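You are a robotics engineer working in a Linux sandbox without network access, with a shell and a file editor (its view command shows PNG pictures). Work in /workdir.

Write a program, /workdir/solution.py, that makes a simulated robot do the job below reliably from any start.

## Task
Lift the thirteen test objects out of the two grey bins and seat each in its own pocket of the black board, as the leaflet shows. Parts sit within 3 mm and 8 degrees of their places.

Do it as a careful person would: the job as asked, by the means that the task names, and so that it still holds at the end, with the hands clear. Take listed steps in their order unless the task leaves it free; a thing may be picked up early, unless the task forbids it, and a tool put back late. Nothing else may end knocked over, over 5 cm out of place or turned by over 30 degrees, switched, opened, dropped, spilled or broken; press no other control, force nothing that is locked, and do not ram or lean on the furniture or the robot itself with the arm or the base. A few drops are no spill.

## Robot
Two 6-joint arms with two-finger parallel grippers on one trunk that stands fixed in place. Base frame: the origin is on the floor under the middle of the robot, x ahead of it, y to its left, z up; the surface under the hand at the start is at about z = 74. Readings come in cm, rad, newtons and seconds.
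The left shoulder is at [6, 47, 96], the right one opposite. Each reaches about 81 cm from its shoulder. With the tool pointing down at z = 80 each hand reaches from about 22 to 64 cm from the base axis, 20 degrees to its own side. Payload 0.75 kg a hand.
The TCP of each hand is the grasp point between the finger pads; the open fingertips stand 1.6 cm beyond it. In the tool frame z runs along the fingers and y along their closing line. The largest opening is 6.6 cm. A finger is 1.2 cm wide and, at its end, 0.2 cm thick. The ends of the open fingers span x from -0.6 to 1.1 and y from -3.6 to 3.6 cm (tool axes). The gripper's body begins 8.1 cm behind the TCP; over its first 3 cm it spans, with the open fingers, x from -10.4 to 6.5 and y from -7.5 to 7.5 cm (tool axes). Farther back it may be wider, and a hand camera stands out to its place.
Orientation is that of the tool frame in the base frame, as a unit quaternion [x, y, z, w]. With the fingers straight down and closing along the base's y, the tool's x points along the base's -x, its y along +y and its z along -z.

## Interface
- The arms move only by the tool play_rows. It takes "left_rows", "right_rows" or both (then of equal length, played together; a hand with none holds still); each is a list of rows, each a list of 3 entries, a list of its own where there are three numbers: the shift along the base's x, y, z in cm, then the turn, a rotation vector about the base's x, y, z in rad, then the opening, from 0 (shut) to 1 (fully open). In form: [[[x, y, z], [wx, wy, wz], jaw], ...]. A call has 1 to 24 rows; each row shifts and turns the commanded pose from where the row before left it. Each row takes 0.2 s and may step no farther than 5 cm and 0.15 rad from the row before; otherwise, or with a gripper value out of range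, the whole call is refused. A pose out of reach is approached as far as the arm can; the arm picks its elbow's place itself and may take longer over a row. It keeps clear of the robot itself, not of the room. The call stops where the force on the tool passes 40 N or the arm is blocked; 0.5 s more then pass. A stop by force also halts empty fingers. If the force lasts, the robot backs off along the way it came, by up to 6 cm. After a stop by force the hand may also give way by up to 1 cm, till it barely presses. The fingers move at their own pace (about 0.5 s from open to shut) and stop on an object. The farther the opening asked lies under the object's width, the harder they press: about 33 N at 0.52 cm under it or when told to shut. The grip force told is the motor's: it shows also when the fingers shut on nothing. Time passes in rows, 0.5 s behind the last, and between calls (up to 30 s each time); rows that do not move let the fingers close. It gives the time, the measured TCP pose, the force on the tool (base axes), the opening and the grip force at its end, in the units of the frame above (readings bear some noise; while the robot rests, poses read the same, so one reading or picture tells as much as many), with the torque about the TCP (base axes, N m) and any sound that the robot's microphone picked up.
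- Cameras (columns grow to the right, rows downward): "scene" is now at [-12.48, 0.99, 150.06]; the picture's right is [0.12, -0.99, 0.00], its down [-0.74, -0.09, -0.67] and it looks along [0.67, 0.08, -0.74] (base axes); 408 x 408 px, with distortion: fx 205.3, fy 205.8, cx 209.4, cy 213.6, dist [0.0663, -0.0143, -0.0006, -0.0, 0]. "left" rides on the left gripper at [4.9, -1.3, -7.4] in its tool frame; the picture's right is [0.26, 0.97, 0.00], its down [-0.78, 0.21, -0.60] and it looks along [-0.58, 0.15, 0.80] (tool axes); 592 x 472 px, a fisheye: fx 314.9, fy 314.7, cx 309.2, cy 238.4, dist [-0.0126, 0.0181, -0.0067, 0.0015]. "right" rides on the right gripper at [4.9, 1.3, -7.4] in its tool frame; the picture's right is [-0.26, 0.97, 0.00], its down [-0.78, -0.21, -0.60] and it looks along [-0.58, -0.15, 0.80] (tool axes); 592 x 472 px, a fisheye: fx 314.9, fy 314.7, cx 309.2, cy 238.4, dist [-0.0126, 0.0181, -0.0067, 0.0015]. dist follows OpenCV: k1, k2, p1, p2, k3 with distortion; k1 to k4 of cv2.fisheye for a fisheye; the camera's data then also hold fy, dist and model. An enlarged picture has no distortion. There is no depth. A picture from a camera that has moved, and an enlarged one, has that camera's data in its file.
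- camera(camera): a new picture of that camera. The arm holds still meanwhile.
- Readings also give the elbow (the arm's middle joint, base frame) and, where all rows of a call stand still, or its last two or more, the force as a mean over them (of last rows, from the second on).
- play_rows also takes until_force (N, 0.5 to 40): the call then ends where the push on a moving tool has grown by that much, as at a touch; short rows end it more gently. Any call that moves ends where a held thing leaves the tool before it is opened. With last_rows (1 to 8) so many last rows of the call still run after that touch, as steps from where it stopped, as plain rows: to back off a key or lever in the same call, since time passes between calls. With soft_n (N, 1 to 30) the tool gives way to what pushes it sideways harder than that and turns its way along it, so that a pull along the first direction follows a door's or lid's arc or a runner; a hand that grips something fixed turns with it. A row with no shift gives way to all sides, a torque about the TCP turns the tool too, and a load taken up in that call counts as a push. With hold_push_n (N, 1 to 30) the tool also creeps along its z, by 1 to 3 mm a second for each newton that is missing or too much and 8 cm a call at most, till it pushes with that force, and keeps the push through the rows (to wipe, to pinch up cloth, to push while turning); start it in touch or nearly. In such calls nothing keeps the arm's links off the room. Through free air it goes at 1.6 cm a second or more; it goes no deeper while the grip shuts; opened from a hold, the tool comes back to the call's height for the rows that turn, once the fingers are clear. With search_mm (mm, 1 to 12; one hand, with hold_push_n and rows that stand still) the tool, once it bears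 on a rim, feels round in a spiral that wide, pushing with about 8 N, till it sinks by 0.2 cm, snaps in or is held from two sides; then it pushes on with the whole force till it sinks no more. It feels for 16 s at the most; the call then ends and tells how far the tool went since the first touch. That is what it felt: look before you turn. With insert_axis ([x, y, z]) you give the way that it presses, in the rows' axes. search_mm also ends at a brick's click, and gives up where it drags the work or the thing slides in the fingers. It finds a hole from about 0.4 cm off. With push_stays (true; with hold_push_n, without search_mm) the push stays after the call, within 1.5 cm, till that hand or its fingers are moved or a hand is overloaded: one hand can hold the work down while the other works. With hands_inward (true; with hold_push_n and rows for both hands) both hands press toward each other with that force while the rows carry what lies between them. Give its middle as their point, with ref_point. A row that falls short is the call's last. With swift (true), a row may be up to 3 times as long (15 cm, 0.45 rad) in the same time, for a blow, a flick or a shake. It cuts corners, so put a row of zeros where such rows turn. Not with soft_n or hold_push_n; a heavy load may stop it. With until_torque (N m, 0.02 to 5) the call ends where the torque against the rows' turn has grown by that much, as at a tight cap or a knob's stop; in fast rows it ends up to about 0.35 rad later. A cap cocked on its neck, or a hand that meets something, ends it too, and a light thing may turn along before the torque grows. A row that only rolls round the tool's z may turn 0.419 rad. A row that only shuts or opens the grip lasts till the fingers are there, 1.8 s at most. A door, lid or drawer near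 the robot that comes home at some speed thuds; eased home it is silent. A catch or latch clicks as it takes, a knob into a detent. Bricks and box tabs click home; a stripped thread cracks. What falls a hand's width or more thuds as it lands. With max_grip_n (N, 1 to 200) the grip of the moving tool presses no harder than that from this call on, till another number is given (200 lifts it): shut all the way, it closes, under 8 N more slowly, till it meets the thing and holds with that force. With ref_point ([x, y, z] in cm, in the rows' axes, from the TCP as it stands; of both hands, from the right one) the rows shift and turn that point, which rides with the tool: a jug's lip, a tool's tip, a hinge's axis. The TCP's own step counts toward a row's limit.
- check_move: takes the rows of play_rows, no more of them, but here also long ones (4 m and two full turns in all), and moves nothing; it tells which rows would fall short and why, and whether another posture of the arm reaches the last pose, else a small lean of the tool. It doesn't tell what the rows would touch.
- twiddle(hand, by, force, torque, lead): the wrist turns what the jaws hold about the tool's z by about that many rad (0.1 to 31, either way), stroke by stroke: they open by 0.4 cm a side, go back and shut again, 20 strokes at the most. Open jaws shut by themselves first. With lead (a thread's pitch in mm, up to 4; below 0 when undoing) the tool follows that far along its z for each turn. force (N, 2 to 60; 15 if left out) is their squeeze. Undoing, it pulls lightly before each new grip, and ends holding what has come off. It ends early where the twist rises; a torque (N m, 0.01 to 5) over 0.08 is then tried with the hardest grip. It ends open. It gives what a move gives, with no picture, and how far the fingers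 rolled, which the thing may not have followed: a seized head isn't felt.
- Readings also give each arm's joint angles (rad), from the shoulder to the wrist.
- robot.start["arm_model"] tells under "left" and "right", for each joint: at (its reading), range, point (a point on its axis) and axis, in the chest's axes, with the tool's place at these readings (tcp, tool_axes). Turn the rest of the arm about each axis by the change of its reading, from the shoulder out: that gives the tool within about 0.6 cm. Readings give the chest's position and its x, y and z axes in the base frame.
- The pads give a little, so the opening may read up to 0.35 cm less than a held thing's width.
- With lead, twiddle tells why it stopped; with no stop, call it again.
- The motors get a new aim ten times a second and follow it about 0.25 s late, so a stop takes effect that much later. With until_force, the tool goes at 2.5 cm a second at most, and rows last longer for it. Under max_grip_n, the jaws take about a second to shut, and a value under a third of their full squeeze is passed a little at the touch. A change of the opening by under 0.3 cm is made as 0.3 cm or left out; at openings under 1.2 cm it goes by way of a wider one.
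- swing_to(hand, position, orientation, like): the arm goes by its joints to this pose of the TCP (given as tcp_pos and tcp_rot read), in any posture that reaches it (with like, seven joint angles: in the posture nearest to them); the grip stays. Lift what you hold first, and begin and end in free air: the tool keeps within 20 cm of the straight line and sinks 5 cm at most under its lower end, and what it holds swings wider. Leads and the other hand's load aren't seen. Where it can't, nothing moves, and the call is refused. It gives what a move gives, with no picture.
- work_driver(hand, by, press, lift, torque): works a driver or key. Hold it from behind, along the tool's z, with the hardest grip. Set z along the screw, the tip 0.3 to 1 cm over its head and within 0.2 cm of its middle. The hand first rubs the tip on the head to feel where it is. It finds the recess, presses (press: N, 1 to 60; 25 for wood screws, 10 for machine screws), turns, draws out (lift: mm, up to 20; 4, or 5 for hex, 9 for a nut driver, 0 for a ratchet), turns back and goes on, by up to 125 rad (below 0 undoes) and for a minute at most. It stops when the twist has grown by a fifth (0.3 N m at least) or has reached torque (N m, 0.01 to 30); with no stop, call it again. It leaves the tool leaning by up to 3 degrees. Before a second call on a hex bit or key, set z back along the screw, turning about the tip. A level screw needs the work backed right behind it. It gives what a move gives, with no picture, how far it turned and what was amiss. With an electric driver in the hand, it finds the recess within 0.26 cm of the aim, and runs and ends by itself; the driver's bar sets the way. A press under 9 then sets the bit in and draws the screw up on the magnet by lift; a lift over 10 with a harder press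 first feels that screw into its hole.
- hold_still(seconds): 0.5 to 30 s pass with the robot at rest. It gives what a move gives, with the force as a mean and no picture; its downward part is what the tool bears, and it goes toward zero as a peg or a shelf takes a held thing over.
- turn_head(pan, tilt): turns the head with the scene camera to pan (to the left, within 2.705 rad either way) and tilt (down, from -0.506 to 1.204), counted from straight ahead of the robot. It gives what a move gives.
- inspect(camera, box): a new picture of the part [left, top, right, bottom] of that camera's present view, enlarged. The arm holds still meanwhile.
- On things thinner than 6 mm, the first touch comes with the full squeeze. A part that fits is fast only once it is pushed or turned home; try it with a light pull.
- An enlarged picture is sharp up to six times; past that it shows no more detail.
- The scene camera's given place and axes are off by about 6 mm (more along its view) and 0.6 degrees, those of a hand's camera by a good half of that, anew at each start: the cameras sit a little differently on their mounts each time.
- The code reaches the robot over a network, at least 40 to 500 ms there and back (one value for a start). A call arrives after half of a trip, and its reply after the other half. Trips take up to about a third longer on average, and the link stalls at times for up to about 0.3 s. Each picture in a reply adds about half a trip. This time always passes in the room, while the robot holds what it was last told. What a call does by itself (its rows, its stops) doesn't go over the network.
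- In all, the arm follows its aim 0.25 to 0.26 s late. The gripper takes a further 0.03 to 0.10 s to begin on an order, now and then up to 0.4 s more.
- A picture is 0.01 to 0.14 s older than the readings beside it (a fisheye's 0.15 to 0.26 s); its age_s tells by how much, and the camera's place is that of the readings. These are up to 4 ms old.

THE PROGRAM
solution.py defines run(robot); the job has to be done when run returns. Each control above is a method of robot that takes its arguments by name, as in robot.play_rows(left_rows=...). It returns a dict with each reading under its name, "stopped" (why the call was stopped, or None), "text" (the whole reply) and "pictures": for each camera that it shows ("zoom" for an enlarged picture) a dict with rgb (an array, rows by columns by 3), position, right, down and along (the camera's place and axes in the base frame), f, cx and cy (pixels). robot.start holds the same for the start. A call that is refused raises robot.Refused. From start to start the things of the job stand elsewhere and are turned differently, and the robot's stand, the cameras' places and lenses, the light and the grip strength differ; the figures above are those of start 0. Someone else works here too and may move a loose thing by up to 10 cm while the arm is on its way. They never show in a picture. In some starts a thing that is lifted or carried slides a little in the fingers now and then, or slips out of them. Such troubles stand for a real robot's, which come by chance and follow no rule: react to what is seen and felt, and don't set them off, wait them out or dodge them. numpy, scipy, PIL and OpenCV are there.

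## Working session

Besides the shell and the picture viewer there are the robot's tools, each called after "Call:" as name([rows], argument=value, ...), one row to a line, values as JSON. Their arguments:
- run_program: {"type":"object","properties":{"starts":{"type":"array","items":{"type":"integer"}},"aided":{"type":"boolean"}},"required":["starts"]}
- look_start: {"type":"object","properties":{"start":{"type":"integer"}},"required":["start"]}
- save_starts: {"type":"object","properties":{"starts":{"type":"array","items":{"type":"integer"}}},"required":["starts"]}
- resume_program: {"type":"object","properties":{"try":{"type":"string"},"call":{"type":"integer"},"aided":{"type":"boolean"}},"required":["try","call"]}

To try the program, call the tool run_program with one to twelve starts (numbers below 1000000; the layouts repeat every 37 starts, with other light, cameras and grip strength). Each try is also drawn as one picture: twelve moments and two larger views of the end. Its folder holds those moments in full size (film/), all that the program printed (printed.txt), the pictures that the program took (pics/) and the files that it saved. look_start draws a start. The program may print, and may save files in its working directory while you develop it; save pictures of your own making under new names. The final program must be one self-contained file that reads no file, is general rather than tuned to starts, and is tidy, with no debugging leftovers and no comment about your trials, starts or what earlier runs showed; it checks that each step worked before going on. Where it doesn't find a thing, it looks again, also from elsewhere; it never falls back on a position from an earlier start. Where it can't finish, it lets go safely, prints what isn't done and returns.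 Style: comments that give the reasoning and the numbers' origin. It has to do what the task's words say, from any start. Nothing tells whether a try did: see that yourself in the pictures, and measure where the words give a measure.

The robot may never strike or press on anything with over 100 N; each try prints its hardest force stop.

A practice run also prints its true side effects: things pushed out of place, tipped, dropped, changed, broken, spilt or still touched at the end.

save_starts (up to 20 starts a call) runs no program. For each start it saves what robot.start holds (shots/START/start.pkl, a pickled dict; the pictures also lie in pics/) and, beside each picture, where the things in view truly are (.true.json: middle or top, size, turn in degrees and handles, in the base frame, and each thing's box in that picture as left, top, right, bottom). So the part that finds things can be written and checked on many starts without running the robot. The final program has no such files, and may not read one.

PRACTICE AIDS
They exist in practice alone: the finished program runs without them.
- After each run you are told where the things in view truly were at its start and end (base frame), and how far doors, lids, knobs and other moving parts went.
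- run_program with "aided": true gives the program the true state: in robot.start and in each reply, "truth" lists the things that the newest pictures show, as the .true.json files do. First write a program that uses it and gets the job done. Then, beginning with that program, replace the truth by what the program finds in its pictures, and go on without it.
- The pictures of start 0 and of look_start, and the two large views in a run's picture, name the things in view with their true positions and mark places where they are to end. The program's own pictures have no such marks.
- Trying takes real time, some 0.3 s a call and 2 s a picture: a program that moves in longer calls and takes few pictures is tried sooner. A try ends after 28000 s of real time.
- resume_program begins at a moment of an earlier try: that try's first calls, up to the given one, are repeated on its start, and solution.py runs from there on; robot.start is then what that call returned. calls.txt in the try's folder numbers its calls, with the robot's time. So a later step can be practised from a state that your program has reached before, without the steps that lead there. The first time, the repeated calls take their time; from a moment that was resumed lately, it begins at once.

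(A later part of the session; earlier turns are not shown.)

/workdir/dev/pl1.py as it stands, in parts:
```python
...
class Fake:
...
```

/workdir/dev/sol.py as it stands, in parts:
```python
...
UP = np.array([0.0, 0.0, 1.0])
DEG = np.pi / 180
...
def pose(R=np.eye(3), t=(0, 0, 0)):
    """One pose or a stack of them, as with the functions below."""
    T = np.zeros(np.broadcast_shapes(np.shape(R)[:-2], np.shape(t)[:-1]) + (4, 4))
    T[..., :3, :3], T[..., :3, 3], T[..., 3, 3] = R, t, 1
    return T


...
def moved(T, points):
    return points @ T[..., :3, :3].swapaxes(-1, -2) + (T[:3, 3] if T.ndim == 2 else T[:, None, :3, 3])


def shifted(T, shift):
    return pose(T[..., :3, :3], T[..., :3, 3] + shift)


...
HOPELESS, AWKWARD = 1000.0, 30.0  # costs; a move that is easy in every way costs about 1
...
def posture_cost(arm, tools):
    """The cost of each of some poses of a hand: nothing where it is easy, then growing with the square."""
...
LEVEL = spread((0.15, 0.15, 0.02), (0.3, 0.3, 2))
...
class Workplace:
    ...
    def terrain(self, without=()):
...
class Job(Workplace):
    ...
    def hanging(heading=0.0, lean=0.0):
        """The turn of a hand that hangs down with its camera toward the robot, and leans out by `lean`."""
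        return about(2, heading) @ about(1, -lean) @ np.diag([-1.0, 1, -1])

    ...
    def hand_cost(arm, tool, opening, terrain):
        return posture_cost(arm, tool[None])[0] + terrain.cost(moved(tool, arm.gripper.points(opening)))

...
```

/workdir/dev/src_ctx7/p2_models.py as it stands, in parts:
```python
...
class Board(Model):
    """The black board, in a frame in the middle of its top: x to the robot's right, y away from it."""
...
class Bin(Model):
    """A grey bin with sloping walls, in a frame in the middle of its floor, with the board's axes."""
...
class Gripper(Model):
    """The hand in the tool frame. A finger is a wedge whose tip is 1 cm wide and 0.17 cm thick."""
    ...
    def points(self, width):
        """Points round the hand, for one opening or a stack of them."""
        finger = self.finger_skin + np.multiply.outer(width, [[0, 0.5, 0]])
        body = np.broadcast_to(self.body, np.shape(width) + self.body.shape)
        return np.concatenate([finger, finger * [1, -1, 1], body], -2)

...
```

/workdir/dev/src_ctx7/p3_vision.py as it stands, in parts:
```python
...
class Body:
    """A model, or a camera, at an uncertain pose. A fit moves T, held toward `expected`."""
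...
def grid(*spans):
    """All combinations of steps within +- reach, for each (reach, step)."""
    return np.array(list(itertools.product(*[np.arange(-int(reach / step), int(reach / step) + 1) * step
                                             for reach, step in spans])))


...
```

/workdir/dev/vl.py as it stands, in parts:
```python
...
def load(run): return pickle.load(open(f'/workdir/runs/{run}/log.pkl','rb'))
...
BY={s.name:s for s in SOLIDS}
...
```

View /workdir/runs/031_start1015/film.png

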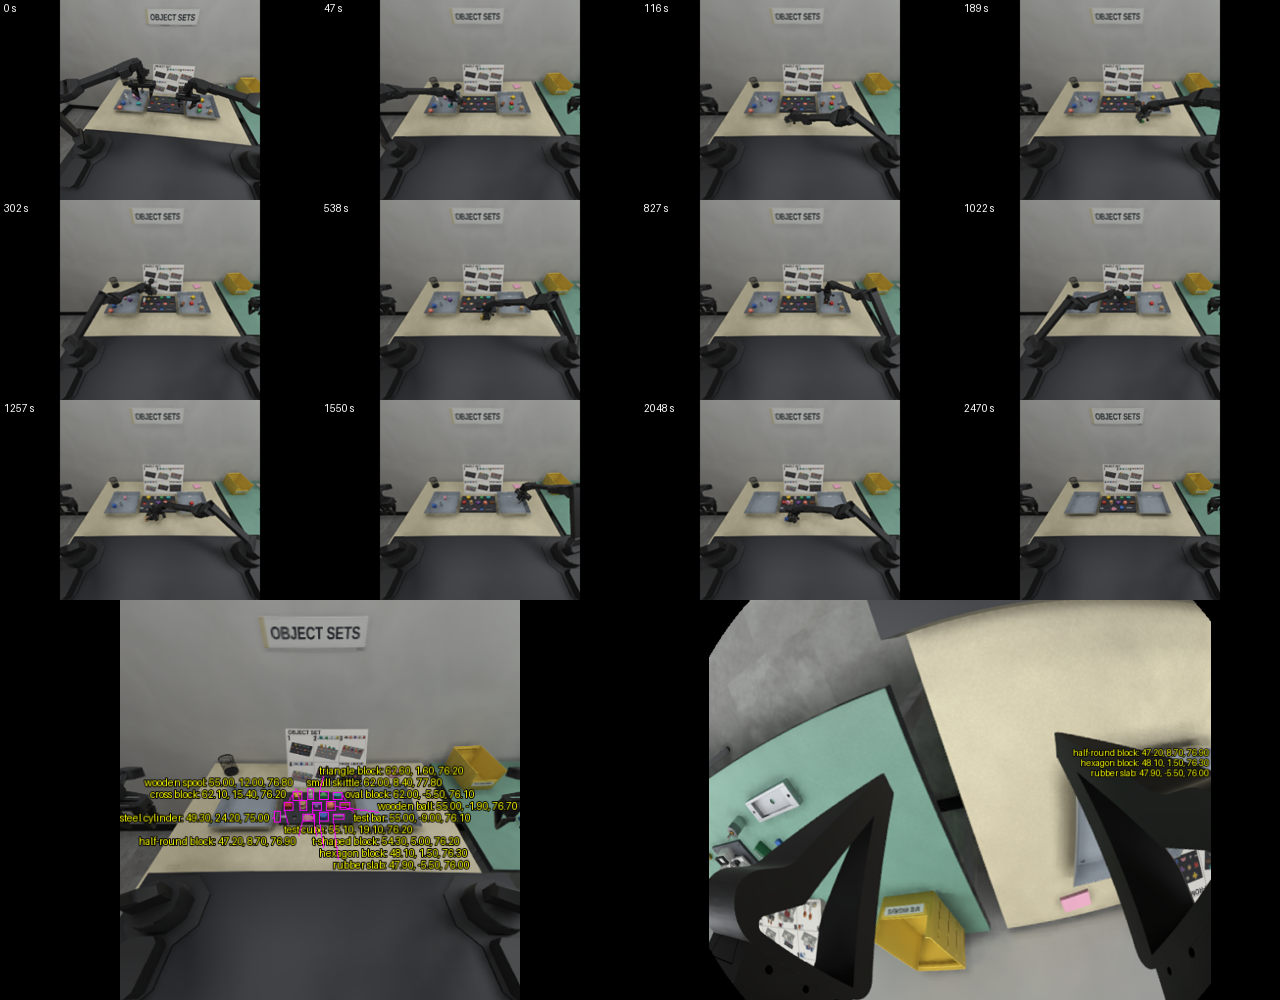

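```bash
cd /workdir; awk '/DROP triangle/{f=1} f' runs/031_start1018/log.txt | grep -v "  move\|  jaw" | head -48 | cut -c1-175
```

```text
[ 139  343.2] DROP triangle block row 11/24 at [37.36, -14.9, 83.12]
[ 139  343.2] TROUBLE a part slipped out of the right hand
[ 143  352.2]   look 47 r jump [ 0.02  0.01 -0.03  0.04 -0.1  -0.14]  | boa85 bin74 bin74 t-s45 hal96 sma95 bar90 cro78 rub85 ova91 | 0.3s
[ 143  352.2] search 48 0.8s for triangle block () False [('triangle', [43.9, -14.9, 75.6], 1.0)] 13
[ 143  352.2] PICK triangle block cost 1002.8 w 3.9 left at [ 43.95 -14.11  77.22] lean 45 q [-0.81  1.23  0.62 -0.78  1.48  1.93] spare -13.3
[ 143  352.2] PICK triangle block cost 21.2 w 3.9 right at [ 43.86 -15.63  78.06] lean 25 q [ 0.55  0.9   1.16  0.4   1.35 -2.25] spare 6.2
[ 146  371.9]   look 49 r jump [ 0.   -0.03 -0.14 -0.1  -0.17 -0.07]  | boa82 bin55 bal66 ste71 bar92 tri2 | 0.3s
[ 146  371.9] search 50 1.3s for triangle block ()  [('triangle', [35.9, -13.6, 75.6], 1.0)] 13
[ 146  371.9] TROUBLE the grip planned for the triangle block no longer suits
[ 146  371.9] PICK triangle block cost 3.9 w 3.9 left at [ 35.18 -13.95  77.22] lean 45 q [-1.27  1.11  0.91  0.89  0.74 -1.33] spare 2.1
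[ 151  393.3]   look 51 l jump [-0.01  0.08 -0.07  0.09 -0.08  0.  ]  | boa75 bin37 spo77 cub6 bar49 cro80 rub61 tri0 | 0.3s
[ 151  393.3] search 52 0.9s for triangle block ()  [] 13
[ 151  393.3] TROUBLE the triangle block isn't where it was
[ 156  413.6]   look 53 r jump [-0.02  0.01 -0.08 -0.07  0.06 -0.05]  | boa84 bin64 bin63 t-s70 hal81 sma83 bar92 cro81 rub88 ova85 | 0.3s
[ 156  413.6] search 54 1.0s for triangle block () False [('triangle', [44.2, -15.4, 75.6], 1.0)] 13
[ 156  413.6] PICK triangle block cost 1002.8 w 3.9 left at [ 44.24 -14.57  77.22] lean 45 q [-0.81  1.23  0.62 -0.78  1.49  1.93] spare -13.8
[ 156  413.6] PICK triangle block cost 17.3 w 3.9 right at [ 44.17 -16.1   77.75] lean 0 q [0.68 0.74 1.41 0.03 1.   1.15] spare 10.4
[ 158  431.9]   look 55 r jump [ 0.04 -0.1  -0.04 -0.02  0.07  0.01]  | boa89 bin68 spo100 cub92 bar87 cro78 tri4 | 0.3s
[ 158  431.9] search 56 1.3s for triangle block ()  [('triangle', [43.5, -18.8, 75.7], 0.0)] 13
[ 158  431.9] TROUBLE the grip planned for the triangle block no longer suits
[ 158  431.9] PICK triangle block cost 1002.8 w 3.9 left at [ 44.61 -17.46  76.36] lean -0 q [-0.81  1.23  1.11 -2.03  1.12  0.91] spare -9.8
[ 158  431.9] PICK triangle block cost 1002.8 w 3.9 left at [ 44.61 -17.46  76.36] lean -0 q [-0.81  1.23  1.11 -2.03  1.12  0.91] spare -9.8
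[ 158  431.9] PICK triangle block cost 1002.8 w 3.9 left at [ 44.61 -17.46  76.36] lean -0 q [-0.81  1.23  1.11 -2.03  1.12  0.91] spare -9.8
[ 158  431.9] TROUBLE no grip takes the triangle block to its pocket
[ 158  431.9] PICK small skittle cost 0.7 w 2.7 left at [63.44 44.4  77.78] lean 30 q [-0.17  0.8   1.4   0.65  0.69 -1.28] spare 9.8
[ 163  451.9]   look 57 l jump [ 0.08 -0.08 -0.04 -0.47  0.19 -0.07]  | bin59 bal99 sma100 | 0.2s
[ 165  455.4]   look 58 l jump [-0.    0.06 -0.01 -0.01  0.06  0.04]  | bin55 bal99 sma100 | 0.2s
[ 167  459.4]   look 59 l jump [ 0.02 -0.03 -0.02  0.17  0.15 -0.23]  | sma91 | 0.3s
[ 172  469.0]   look 60 l jump [ 0.   -0.01 -0.01 -0.25  0.02  0.12] cargo sup 0.97 d [-0.05  0.01  0.02 -0.01  0.48  0.01] est-true [ 0.71 -0.91  0.07] tilt 0 |  | 0.3s
[ 172  469.0]  dest [62.09  7.48 78.13] tilt 0 cost 0.6 left at [61.91  7.57 78.25] lean 30 q [-0.62  1.08  0.82  0.07  0.71 -0.08] spare 2.1
[ 175  478.1]   look 61 l jump [ 0.04 -0.06  0.08 -0.13 -0.27  0.07] cargo sup 0.97 d [ 0.    0.    0.    0.03  0.1  -0.04] est-true [ 0.13 -1.03 -0.02] tilt 0 | boa89 ova93 |
[ 177  481.3]   look 62 l jump [-0.02  0.02 -0.12  0.09  0.01 -0.  ] cargo sup 0.95 d [ 0.    0.    0.    0.    0.11 -0.  ] est-true [ 0.12 -1.04  0.05] tilt 0 | boa92 ova92 |
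[ 179  484.1]   look 63 l jump [-0.    0.    0.02 -0.03  0.02  0.04] cargo sup 0.97 d [-0.    0.    0.    0.01  0.08 -0.02] est-true [ 0.1  -1.05 -0.01] tilt 0 | boa92 ova92 |
[ 179  484.1]   miss 0.03 up 1.26 [ 0.01 -0.03  1.26 -0.   -0.02  0.  ]
[ 181  487.6]   look 64 l jump [-0.02 -0.02 -0.03  0.04 -0.01 -0.01] cargo sup 0.97 d [-0.    0.    0.    0.    0.07 -0.  ] est-true [ 0.15 -1.1  -0.03] tilt 0 | boa96 | 0.3s
[ 181  487.6]   miss 0.05 up 0.04 [-0.04  0.02  0.04  0.17  0.03 -0.  ]
[ 184  493.5]   look 65 l jump [ 0.02 -0.02  0.06 -0.11 -0.12  0.02]  | boa85 spo83 ova95 sma100 | 0.3s
[ 184  493.5] SEATED small skittle sup 1.00 off [-0.07  0.05  0.02 -0.23 -0.78 -0.  ] ([62.0, 8.5, 77.8], 170.0, 0)
[ 184  493.5] PICK cross block cost 4.6 w 4.4 right at [ 59.68 -34.96  77.65] lean 0 q [0.23 0.94 1.01 0.02 1.19 0.91] spare 4.5
[ 189  513.4]   look 66 r jump [-0.11 -0.08 -0.04  0.16  0.05 -0.37]  | bin56 spo100 cro84 rub84 | 0.3s
[ 191  517.2]   look 67 r jump [-0.11  0.02 -0.03 -0.06 -0.22 -0.56]  | bin64 cro88 rub80 | 0.2s
[ 193  520.4]   look 68 r jump [-0.02  0.02  0.02 -0.11 -0.05  0.02]  | bin70 cro91 rub80 | 0.3s
[ 197  528.2]   look 69 r jump [ 0.03 -0.    0.03 -0.06 -0.08 -0.1 ] cargo sup 0.91 d [-0.01 -0.02 -0.02 -0.23 -0.28  0.03] est-true [-0.43 -1.03 -0.05] tilt 0 | bin68 rub81 |
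[ 197  528.2]  dest [36.09  0.   75.6 ] tilt 0 cost 4.6 right at [36.35  0.03 77.22] lean -0 q [0.99 1.01 0.9  0.03 1.25 1.  ] spare 3.2
[ 199  532.6] DROP cross block row 6/24 at [54.71, -19.77, 83.13]
[ 199  532.6] TROUBLE a part slipped out of the right hand
[ 204  544.0]   look 70 r jump [ 0.03  0.02  0.08  0.02 -0.16  0.18]  | bin42 spo100 cub99 bar81 rub92 ova98 tri6 | 0.3s
[ 204  544.0] search 71 1.1s for cross block () False [('cross bl', [57.2, -27.2, 76.0], 1.0)] 13
```

```bash
cd /workdir/runs/031_start1018; python -c "
import cv2,numpy as np
ims=[cv2.resize(cv2.imread(f'look{n:03d}.jpg'),(666,531)) for n in (48,50,52,56)]
cv2.imwrite('/tmp/v.png',np.vstack([np.hstack(ims[:2]),np.hstack(ims[2:])]))"
```

```text
(no output)
```

View /tmp/v.png

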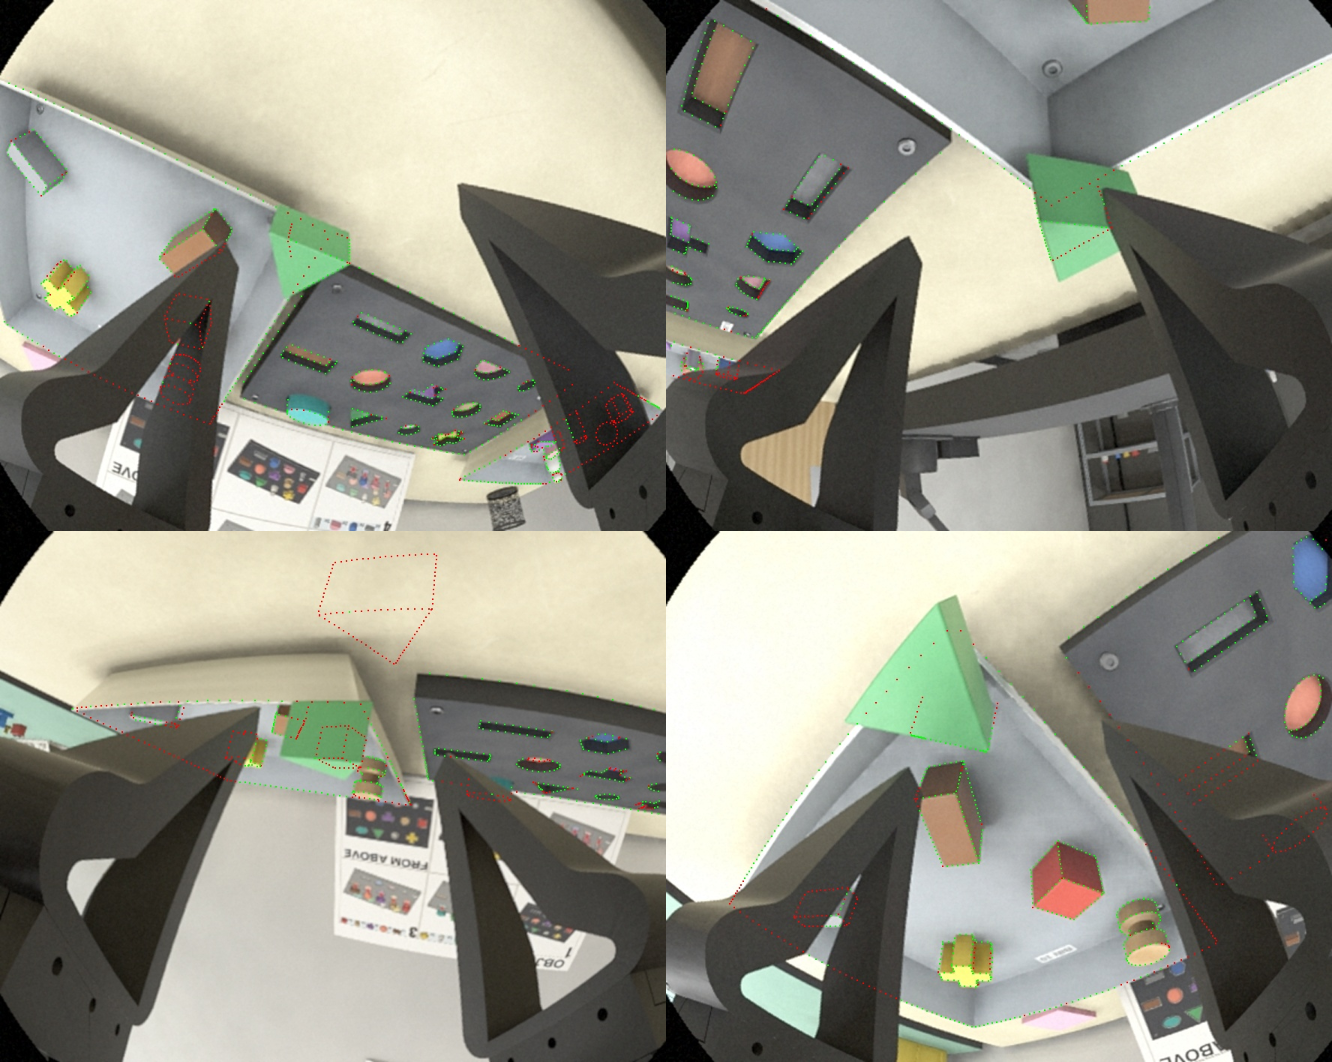

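```bash
cd /workdir; sed -n '/^class Board/,/^class Gripper/p' src/p2_models.py | grep -v '^$' | head -120 | cut -c1-150 | sed -n '/^class Bin/,$p'; sed -n '/^def skittle\|^SOLIDS/,/^]/p' src/p2_models.py | cut -c1-130
```

```text
class Bin(Model):
    """A grey bin with sloping walls, in a frame in the middle of its floor, with the board's axes."""
    name = "bin"
    FLOOR_Z, DEPTH, WALL = TABLE_Z + 0.4, 4.02, 0.28
    OFFSET = 33.5  # from the board's middle to that of a bin which stands 2 cm beside it
    def __init__(self):
        self.floor, self.rim = rectangle(23.86, 24.84), rectangle(27.96, 28.9)
        loops = [at_height(self.floor, 0), at_height(grown(self.floor, 0.1), TABLE_Z - self.FLOOR_Z),
                 at_height(self.rim, self.DEPTH), at_height(grown(self.rim, -self.WALL), self.DEPTH)]
        self.lumps = [Convex(np.vstack([loop[[i - 1, i]] for loop in loops])) for i in range(4)]
    def edges(self, eye, step):
        # The rim stands out by its colour, which is cooler than the table's and than that of its outer walls.
        points, directions, side = along_loop(self.rim, self.DEPTH, 1.5 * step)
        outward = at_height(side_normals(self.rim)[side], 0)
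        return edge_samples(eye, points, directions, outward, unit(np.array([-0.5, -0.3, 0.8])))
class Gripper(Model):
SOLIDS = make_solids()  # in the leaflet's order: far row, middle row, near row, each from the right


class Board(Model):
    """The black board, in a frame in the middle of its top: x to the robot's right, y away from it."""

    name = "board"
    TOP_Z = TABLE_Z + 1.8
    DEPTH, PLAY, CHAMFER, PITCH = 1.17, 0.075, 0.15, 7.0  # of the pockets

    def __init__(self):
        self.outline = rectangle(35, 21)
        self.lumps = [Convex(np.vstack([at_height(self.outline, z) for z in (0, TABLE_Z - self.TOP_Z)]))]
        # What hides the foot of a part in its pocket.
        self.rim = Convex(np.vstack([at_height(self.outline, z) for z in (-0.25, -2)]))
        places = [(x * self.PITCH, y * self.PITCH) for y, count in ((1, 4), (0, 5), (-1, 4))
                  for x in (count - 1) / 2 - np.arange(count)]
        self.places = dict(zip(SOLIDS, np.array(places)))
        # The ball's pocket is narrower than the ball, which only dips into it.
        self.pockets = {s: grown(s.outline, -0.1 if isinstance(s, Ball) else self.PLAY) + place
                        for s, place in self.places.items()}
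        self.filled = set()  # the solids whose pockets no longer show

    def seat(self, solid):
        return pose(t=(*self.places[solid], solid.height / 2 - self.DEPTH))

    def edges(self, eye, step):
        """The board's outline and its empty pockets, whose floors have their parts' colours."""

        def seen_through(opening, z, p):
            return inside(opening, p + (eye - p) * ((z - p[:, 2]) / (eye[2] - p[:, 2]))[:, None])

        points, directions, side = along_loop(self.outline, 0, 2 * step)
        outward = at_height(side_normals(self.outline)[side], 0)
        points[((eye - points) * outward).sum(1) > 0, 2] = TABLE_Z - self.TOP_Z  # a near side shows its foot
        rows = [edge_samples(eye, points, directions, outward, DARKER)]
        for solid, wall in self.pockets.items():
            if solid in self.filled:
                continue
            floor_key = solid.key if solid.coloured else LIGHTER
            mouth, normals = grown(wall, self.CHAMFER), at_height(side_normals(wall), 0)
            for outline, z in ((mouth, 0), (wall, -self.CHAMFER), (wall, -self.DEPTH)):
                points, directions, side = along_loop(outline, z, step)
                lean = ((eye - points) * normals[side]).sum(1) / (eye[2] - z)
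                # Over the near rim the coloured floor shows, or else the dark far wall.
                over_floor = seen_through(wall, -self.DEPTH, points)
                keys = np.where(((lean > 0) & over_floor | (z == -self.DEPTH))[:, None], floor_key, DARKER)
                if z == 0:  # seen flatter than 45 degrees, the chamfer hides itself
                    keep = lean > 1
                elif z == -self.CHAMFER:
                    keep = seen_through(mouth, 0, points) & (np.abs(lean) > 0.1)
                else:
                    keep = seen_through(mouth, 0, points) & seen_through(wall, -self.CHAMFER, points) & (lean < -0.1)
                rows.append(edge_samples(eye, points, directions, normals[side], keys, keep))
        return np.vstack(rows)


class Bin(Model):
    """A grey bin with sloping walls, in a frame in the middle of its floor, with the board's axes."""

    name = "bin"
    FLOOR_Z, DEPTH, WALL = TABLE_Z + 0.4, 4.02, 0.28
    OFFSET = 33.5  # from the board's middle to that of a bin which stands 2 cm beside it

    def __init__(self):
        self.floor, self.rim = rectangle(23.86, 24.84), rectangle(27.96, 28.9)
        loops = [at_height(self.floor, 0), at_height(grown(self.floor, 0.1), TABLE_Z - self.FLOOR_Z),
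                 at_height(self.rim, self.DEPTH), at_height(grown(self.rim, -self.WALL), self.DEPTH)]
        self.lumps = [Convex(np.vstack([loop[[i - 1, i]] for loop in loops])) for i in range(4)]

    def edges(self, eye, step):
        # The rim stands out by its colour, which is cooler than the table's and than that of its outer walls.
        points, directions, side = along_loop(self.rim, self.DEPTH, 1.5 * step)
        outward = at_height(side_normals(self.rim)[side], 0)
        return edge_samples(eye, points, directions, outward, unit(np.array([-0.5, -0.3, 0.8])))


class Gripper(Model):
    """The hand in the tool frame. A finger is a wedge whose tip is 1 cm wide and 0.17 cm thick."""

    name = "fingers"
    FULL, TIP_Z = 6.6, 1.72
    PAD = np.array([0.3, 0, 1.0])  # the point between the pads that is put on a pinch
    # Cuts across a finger: z, the span in x, and the span outward from the pad.
    CUTS = np.array([(TIP_Z, -0.17, 0.83, 0.0, 0.17), (-3.6, -2.0, 1.9, 0.49, 2.5), (-4.6, -2.7, 2.65, 0.58, 2.75),
                     (-5.4, -2.7, 2.65, 0.65, 2.75), (-6.0, -2.0, 2.0, 0.7, 2.75), (-7.6, -2.0, 2.0, 0.7, 2.75)])

    def __init__(self, side):
        self.width = self.FULL
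        self.finger = self.corners(self.CUTS)
        self.pieces = [(sign, Convex(self.finger[a:b].reshape(-1, 3) * [1, sign, 1]))
                       for sign in (1, -1) for a, b in ((0, 2), (1, 6))]
        # The rail, the hand camera, the bracket on the other side, and the motor up to the wrist.
        y0, y1 = -1.3 * side - 1.3, -1.3 * side + 1.3
        self.body = np.vstack([self.skin(self.corners(cuts), 1.2) for cuts in (
            [(-7.3, -2.6, 2.6, -7.5, 7.5), (-10, -2.6, 2.6, -7.5, 7.5)],
            [(-6.0, 3.9, 4.6, y0, y1), (-7.3, 3.2, 6.5, y0, y1), (-10, 3.2, 6.5, y0, y1)],
            [(-8.6, -11.2, -3, -2.5, 2.5), (-13.5, -11.2, -3, -2.5, 2.5)])]
            + [self.skin(self.corners([(-13, -3.5, 3.5, -3.5, 3.5), (-23, -3.5, 3.5, -3.5, 3.5)]), 5)])
        self.finger_skin = np.vstack([self.skin(self.finger[:2], 0.5), self.skin(self.finger[1:], 1.0)])

    @staticmethod
    def corners(cuts):
        return np.array([[(x0, y0, z), (x1, y0, z), (x1, y1, z), (x0, y1, z)] for z, x0, x1, y0, y1 in cuts])

    @staticmethod
    def skin(cuts, step):
        """Points about `step` apart round a stack of four-cornered cuts."""
        points = []
        for a, b in zip(cuts[:-1], cuts[1:]):
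            for share in np.linspace(0, 1, int(abs(b[0, 2] - a[0, 2]) / step) + 2):
                loop = a + (b - a) * share
                points += [loop, along_lines(loop, np.roll(loop, -1, 0), 1.6 * step)[0]]
        return np.vstack(points)

    def points(self, width):
        """Points round the hand, for one opening or a stack of them."""
        finger = self.finger_skin + np.multiply.outer(width, [[0, 0.5, 0]])
        body = np.broadcast_to(self.body, np.shape(width) + self.body.shape)
        return np.concatenate([finger, finger * [1, -1, 1], body], -2)

    @property
    def lumps(self):
        return [piece.at(pose(t=(0, sign * self.width / 2, 0))) for sign, piece in self.pieces]

    def edges(self, eye, step):
        """The three lines that outline each open finger's end in the hand camera."""
        tip, root = self.finger[0], self.finger[1]
        points, directions, line = along_lines(np.array([tip[2], tip[1], tip[0]]),
                                               np.array([tip[2] + 0.65 * (root[2] - tip[2]), tip[0], root[0]]), step)
        outward = np.array([(1, 1, 0), (0, -1, 1), (-1, -1, 0)])[line]
        return np.vstack([edge_samples(eye, (points + [0, self.width / 2, 0]) * mirror, directions * mirror,
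                                       outward * mirror, DARKER) for mirror in ([1, 1, 1], [1, -1, 1])])
```

```bash
cd /workdir; sed -n '/^def find_part/,/^def find_board/p' src/p3_vision.py; for d in 017_start40 023_start24 024_start1009; do grep -B3 -A4 "TROUBLE.*left the tool" runs/$d/log.txt | grep "dest\|search\|PICK\|jaw" | cut -c1-150; done
```

```text
def find_part(solid, view, camera, spots, downs, sigma, lumps):
    """Candidates for a solid that rests at one of the spots (x, y, floor) among some lumps, refined and scored."""
    middles = spots + UP * min(solid.height / 2, 1.4)
    uv = view.pixels(camera, middles)
    # A spot is worth trying if it has the solid's colour, and a fifth of an outline's worth of edges round it.
    radius = solid.hull.radius * view.f[0] / length(middles - camera[:3, 3])
    sums = cv2.integral(np.uint8(view.edge_map(solid.key).max(2) > 0.4))
    (top, left), (bottom, right) = view.cells(uv - radius[:, None]), view.cells(uv + radius[:, None])
    edginess = (sums[bottom, right] - sums[top, right] - sums[bottom, left] + sums[top, left]) / radius
    worth = view.contains(uv) & (edginess > 2) & (colour_match(solid, view.chromas(uv)) > 0.15)
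    if not worth.any():
        return []
    # Within a cell the line of sight changes by 3 degrees either way, so one outline serves all of it.
    spots, cell = spots[worth], 0.11 * length(spots[worth].mean(0) - camera[:3, 3])
    _, group = np.unique(np.c_[np.floor(spots[:, :2] / cell), spots[:, 2]], axis=0, return_inverse=True)
    ways = [(down, yaw) for down in downs for yaw in solid.yaws(down, 12 * DEG)]
    candidates = []
    # An outline takes about a millisecond, so with many ways to lie only the edgiest cells are tried.
    for k in sorted(set(group), key=lambda k: -edginess[worth][group == k].max())[:max(6000 // len(ways), 20)]:
        middle = spots[group == k].mean(0)
        candidates += [best_shift(view, camera, solid, solid.resting(down, *middle, yaw), spots[group == k] - middle)
                       for down, yaw in ways]
    candidates = [(score, T) for score, T in candidates if score > 0.15]
    bodies = [Body(solid, T, sigma) for T in distinct(candidates, min(8 + 2 * len(downs), 20), 0.9)]
    in_camera = [lump.at(inverse(camera)) for lump in lumps]
    for body in bodies:
        fit([view], Body(None, camera), [body], in_camera, rounds=4)
        body.score = body.support * min(1, 0.3 + body.shown) * (0.4 + 0.6 * own_colour(view, camera, body, lumps))
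    return bodies
[ 478 1100.3]   jaw l 0.00 -> 1.91 grip 30.1
[ 483 1111.2] search 178 5.4s for steel cylinder () False [('steel cy', [52.3, 27.3, 76.8], -0.0)] 13
[  54  131.4]  dest [62.31 -5.08 76.43] tilt 0 cost 1.6 right at [61.98 -5.15 78.09] lean 35 q [ 0.72  1.14  0.73 -0.36  0.7   0.5 ] spare 1.2
[  68  181.6]  dest [66.45 -6.45 76.59] tilt 4 cost 13.6 right at [65.75 -6.69 78.19] lean 59 q [ 0.65  1.18  0.85 -1.17  0.29  1.39] spare 0.8
[ 327  882.4]  dest [66.45 -6.45 76.59] tilt 4 cost 13.8 right at [65.6  -6.73 78.21] lean 60 q [ 0.65  1.18  0.87 -1.34  0.28  1.55] spare 0.9
```

```bash
cd /workdir/dev; cat > gp.py <<'E'
from pl1 import *
np.set_printoptions(linewidth=220,suppress=True,precision=2)
def state(run,name):
    D=pickle.load(open(f'../runs/{run}/data.pkl','rb')); st=[r for r in D if 'state' in r and name in r['state']['parts']][-1]['state']
    job=Job(Fake(0)); job.board=Body(Board(),st['board']); job.bins=[Body(Bin(),T) for T in st['bins']]
    job.parts={BY[n]:Body(BY[n],T,LEVEL) for n,(T,_) in st['parts'].items()}; job.seated={BY[n] for n in st['seated']}
    return job,BY[name]
def options(self,solid):
    corners, around, others = moved(self.parts[solid].T, solid.hull.corners), self.terrain(), self.terrain([solid])
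    middle = np.r_[corners[:, :2].mean(0), min(corners[:, 2].min() + 2.8, corners[:, 2].max() - 0.6)]
    options = []; runs=np.arange(2.5,23,2.5)
    for arm, side, (heading,lean,aside) in itertools.product(self.arms, (1, -1), grid((180, 10), (30, 15),(0.8,0.8))):
        R = self.hanging(heading*DEG,lean*DEG)
        way = side * R[:, 1]
        tip = middle + way * (((corners - middle) @ way).min() - 0.4)
        tool = pose(R, tip) @ pose(t=(aside-Gripper.PAD[0], side * Gripper.FULL / 2, -Gripper.TIP_Z))
        cost = self.hand_cost(arm, tool, Gripper.FULL, around)+5*abs(aside)
        if cost<HOPELESS:
            steps=np.outer(runs,way); tools=shifted(tool,steps+0.4*way)
            path=np.maximum.accumulate(posture_cost(arm,tools)+others.cost(moved(tools,arm.gripper.points(Gripper.FULL))))
            costs=cost+path+others.cost(corners+0.8*UP+steps[:,None])+0.1*runs
            options.append((costs.min(),arm.name,side,heading,lean,aside,steps[costs.argmin()]))
    return sorted(options,key=lambda o:o[0])
if __name__=='__main__':
  for run,name in (('031_start1015','steel cylinder'),('031_start1015','half-round block'),('031_start1017','small skittle'),('031_start1018','rubber slab'),('031_start1018','triangle block'),('031_start1039','rubber slab')):
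    job,s=state(run,name); t=time.time(); O=options(job,s)
    print(run,name,job.parts[s].T[:3,3],'z axis',job.parts[s].T[:3,2],len(O),'%.1fs'%(time.time()-t))
    for o in O[:2]: print('    ',round(o[0],1),*o[1:])
E
python gp.py; sed -n '/^def grid/,/^$/p' ../src/p3_vision.py; sed -n '/^def make_solids/,/^SOLIDS/p' ../src/p2_models.py | cut -c1-125
```

```text
031_start1015 steel cylinder [48.91 23.1  74.97] z axis [ 1. -0.  0.] 0 2.2s
031_start1015 half-round block [46.74  8.12 76.7 ] z axis [-0.68 -0.6   0.42] 880 3.6s
     1.4 left -1 -120.0 0.0 0.0 [-6.5   3.75 -0.  ]
     2.2 left -1 -100.0 0.0 0.0 [-7.39  1.3  -0.  ]
031_start1017 small skittle [56.67 24.07 75.29] z axis [-1.    0.04 -0.  ] 166 2.5s
     403.3 left -1 -90.0 0.0 -0.8 [-22.5  -0.   -0. ]
     1006.7 left 1 20.0 0.0 0.0 [-1.71  4.7   0.  ]
031_start1018 rubber slab [ 44.35 -21.09  75.1 ] z axis [-0.18 -0.98 -0.  ] 12 2.2s
     2017.5 right 1 -40.0 0.0 -0.8 [1.61 1.92 0.  ]
     2017.8 right -1 140.0 0.0 0.8 [ 1.61  1.92 -0.  ]
031_start1018 triangle block [ 43.54 -18.77  75.7 ] z axis [0.83 0.56 0.  ] 85 2.4s
     1009.0 right 1 90.0 0.0 0.0 [-2.5  0.   0. ]
     1009.1 right 1 100.0 0.0 0.0 [-2.46 -0.43  0.  ]
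031_start1039 rubber slab [73.67 -5.08 76.5 ] z axis [-1.   0.1 -0. ] 0 2.1s
def grid(*spans):
    """All combinations of steps within +- reach, for each (reach, step)."""
    return np.array(list(itertools.product(*[np.arange(-int(reach / step), int(reach / step) + 1) * step
                                             for reach, step in spans])))

def make_solids():
    quarter = np.array([[2.2, -0.8], [2.2, 0.8], [0.8, 0.8]])
    cross = np.vstack([quarter @ turn(UP * k * np.pi / 2)[:2, :2].T for k in range(4)])
    tee = np.array([[2.2, -0.8], [2.2, 0.8], [-2.2, 0.8], [-2.2, -0.8],
                    [-0.8, -0.8], [-0.8, -2.4], [0.8, -2.4], [0.8, -0.8]])
    triangle = ring(2.6, n=3) @ turn(UP * np.pi / 2)[:2, :2].T
    half_round = ring(2.3, n=17, span=np.pi) - [0, 1.0]
    return [
        # A pinch that is askew to the oval's long axis gains reach, but squeezing turns the oval unless friction
        # holds it, which takes a coefficient of about 0.12 for each 10 degrees.
        Prism("oval block", (68, 150, 147), ring(2.4, 1.4), 3.0, [(0, 1, 0)],
              block_pinches(3.0, (90, 0, 0, 2.8, 0), (0, 0, 0, 4.8, 1), (8, 0, 0, 4.77, 2), (15, 0, 0, 4.69, 4.5),
                            (20, 0, 0, 4.6, 18)) + [(UP, (0, 0, 0), 3.0, 0)]),
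        Prism("triangle block", (78, 145, 95), triangle, 3.2, [(0, -1, 0)],
              block_pinches(3.2, (90, 0, 0.65, 3.9, 0))
              + [(UP, (0, 0, 0), 3.2, 0), ((1, 0, 0), (0, -0.2, 0), 4.0, 25)]),
        Turned("small skittle", (190, 187, 180),
               [(1.25, 0), (1.35, 0.1), (1.35, 3.0), (1.15, 3.7), (0.62, 4.45), (0.62, 4.8),
                (0.9, 5.3), (0.88, 5.85), (0.55, 6.4)], [4, 5], [4, 5, 8],
               [((0, 1, 0), (0, 0, -0.8), 2.7, 0), ((0, 1, 0), (0, 0, 2.3), 1.8, 5)]),
        Prism("cross block", (195, 163, 60), cross, 3.2, [(1, 0, 0), (1, 1, 0)],
              block_pinches(3.2, (0, 0, 0, 4.4, 0), (45, 0.7, -0.7, 4.24, 4)) + [(UP, (0, 0, 0), 3.2, 0)],
              [rectangle(4.4, 1.6), rectangle(1.6, 4.4)]),
        cuboid("test bar", (130, 90, 68), 4.8, 2.1, 3.0),
        Ball("wooden ball", (205, 117, 95), 2.1),
        Prism("t-shaped block", (114, 82, 140), tee, 3.2, [(0, 1, 0), (0, -1, 0), (1, 0, 0), (1.6, -1.4, 0)],
              block_pinches(3.2, (0, 0, 0, 4.4, 0), (90, 0, -0.8, 3.2, 0)) + [(UP, (0, -0.3, 0), 3.2, 0)],
              [rectangle(4.4, 1.6), rectangle(1.6, 3.2, -0.8)]),
        Turned("wooden spool", (180, 146, 107),
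               [(1.58, 0), (1.7, 0.12), (1.7, 1.4), (1.0, 1.7), (1.0, 2.7), (1.7, 3.0), (1.7, 4.28), (1.58, 4.4)],
               [3, 4], [1, 2, 5, 6], [((0, 1, 0), (0, 0, 1.5), 3.4, 0), (UP, (0, 0, 0), 4.4, 0)]),
        cuboid("test cube", (175, 69, 63), 3.2, 3.2, 3.2),
        cuboid("rubber slab", (103, 104, 112), 5.0, 1.4, 2.8),
        Prism("hexagon block", (69, 100, 160), ring(2.0, n=6), 3.4, [(0, 1, 0)],
              block_pinches(3.4, (90, 0, 0, 3.46, 0), (0, 0, 0, 4.0, 2)) + [(UP, (0, 0, 0), 3.4, 0)]),
        Prism("half-round block", (200, 135, 148), half_round, 3.2, [(0, -1, 0), (0, 1, 0)],
              block_pinches(3.2, (90, 0, 0.15, 2.3, 0), (0, 0, -0.4, 4.5, 3)) + [(UP, (0, 0, 0), 3.2, 0)]),
        Turned("steel cylinder", (118, 122, 125), [(0.88, 0), (1.0, 0.12), (1.0, 4.68), (0.88, 4.8)], [], [1, 2],
               [((0, 1, 0), (0, 0, 1.0), 2.0, 0), ((0, 1, 0), (0, 0, 0), 2.0, 0.5)]),
    ]


SOLIDS = make_solids()  # in the leaflet's order: far row, middle row, near row, each from the right
```

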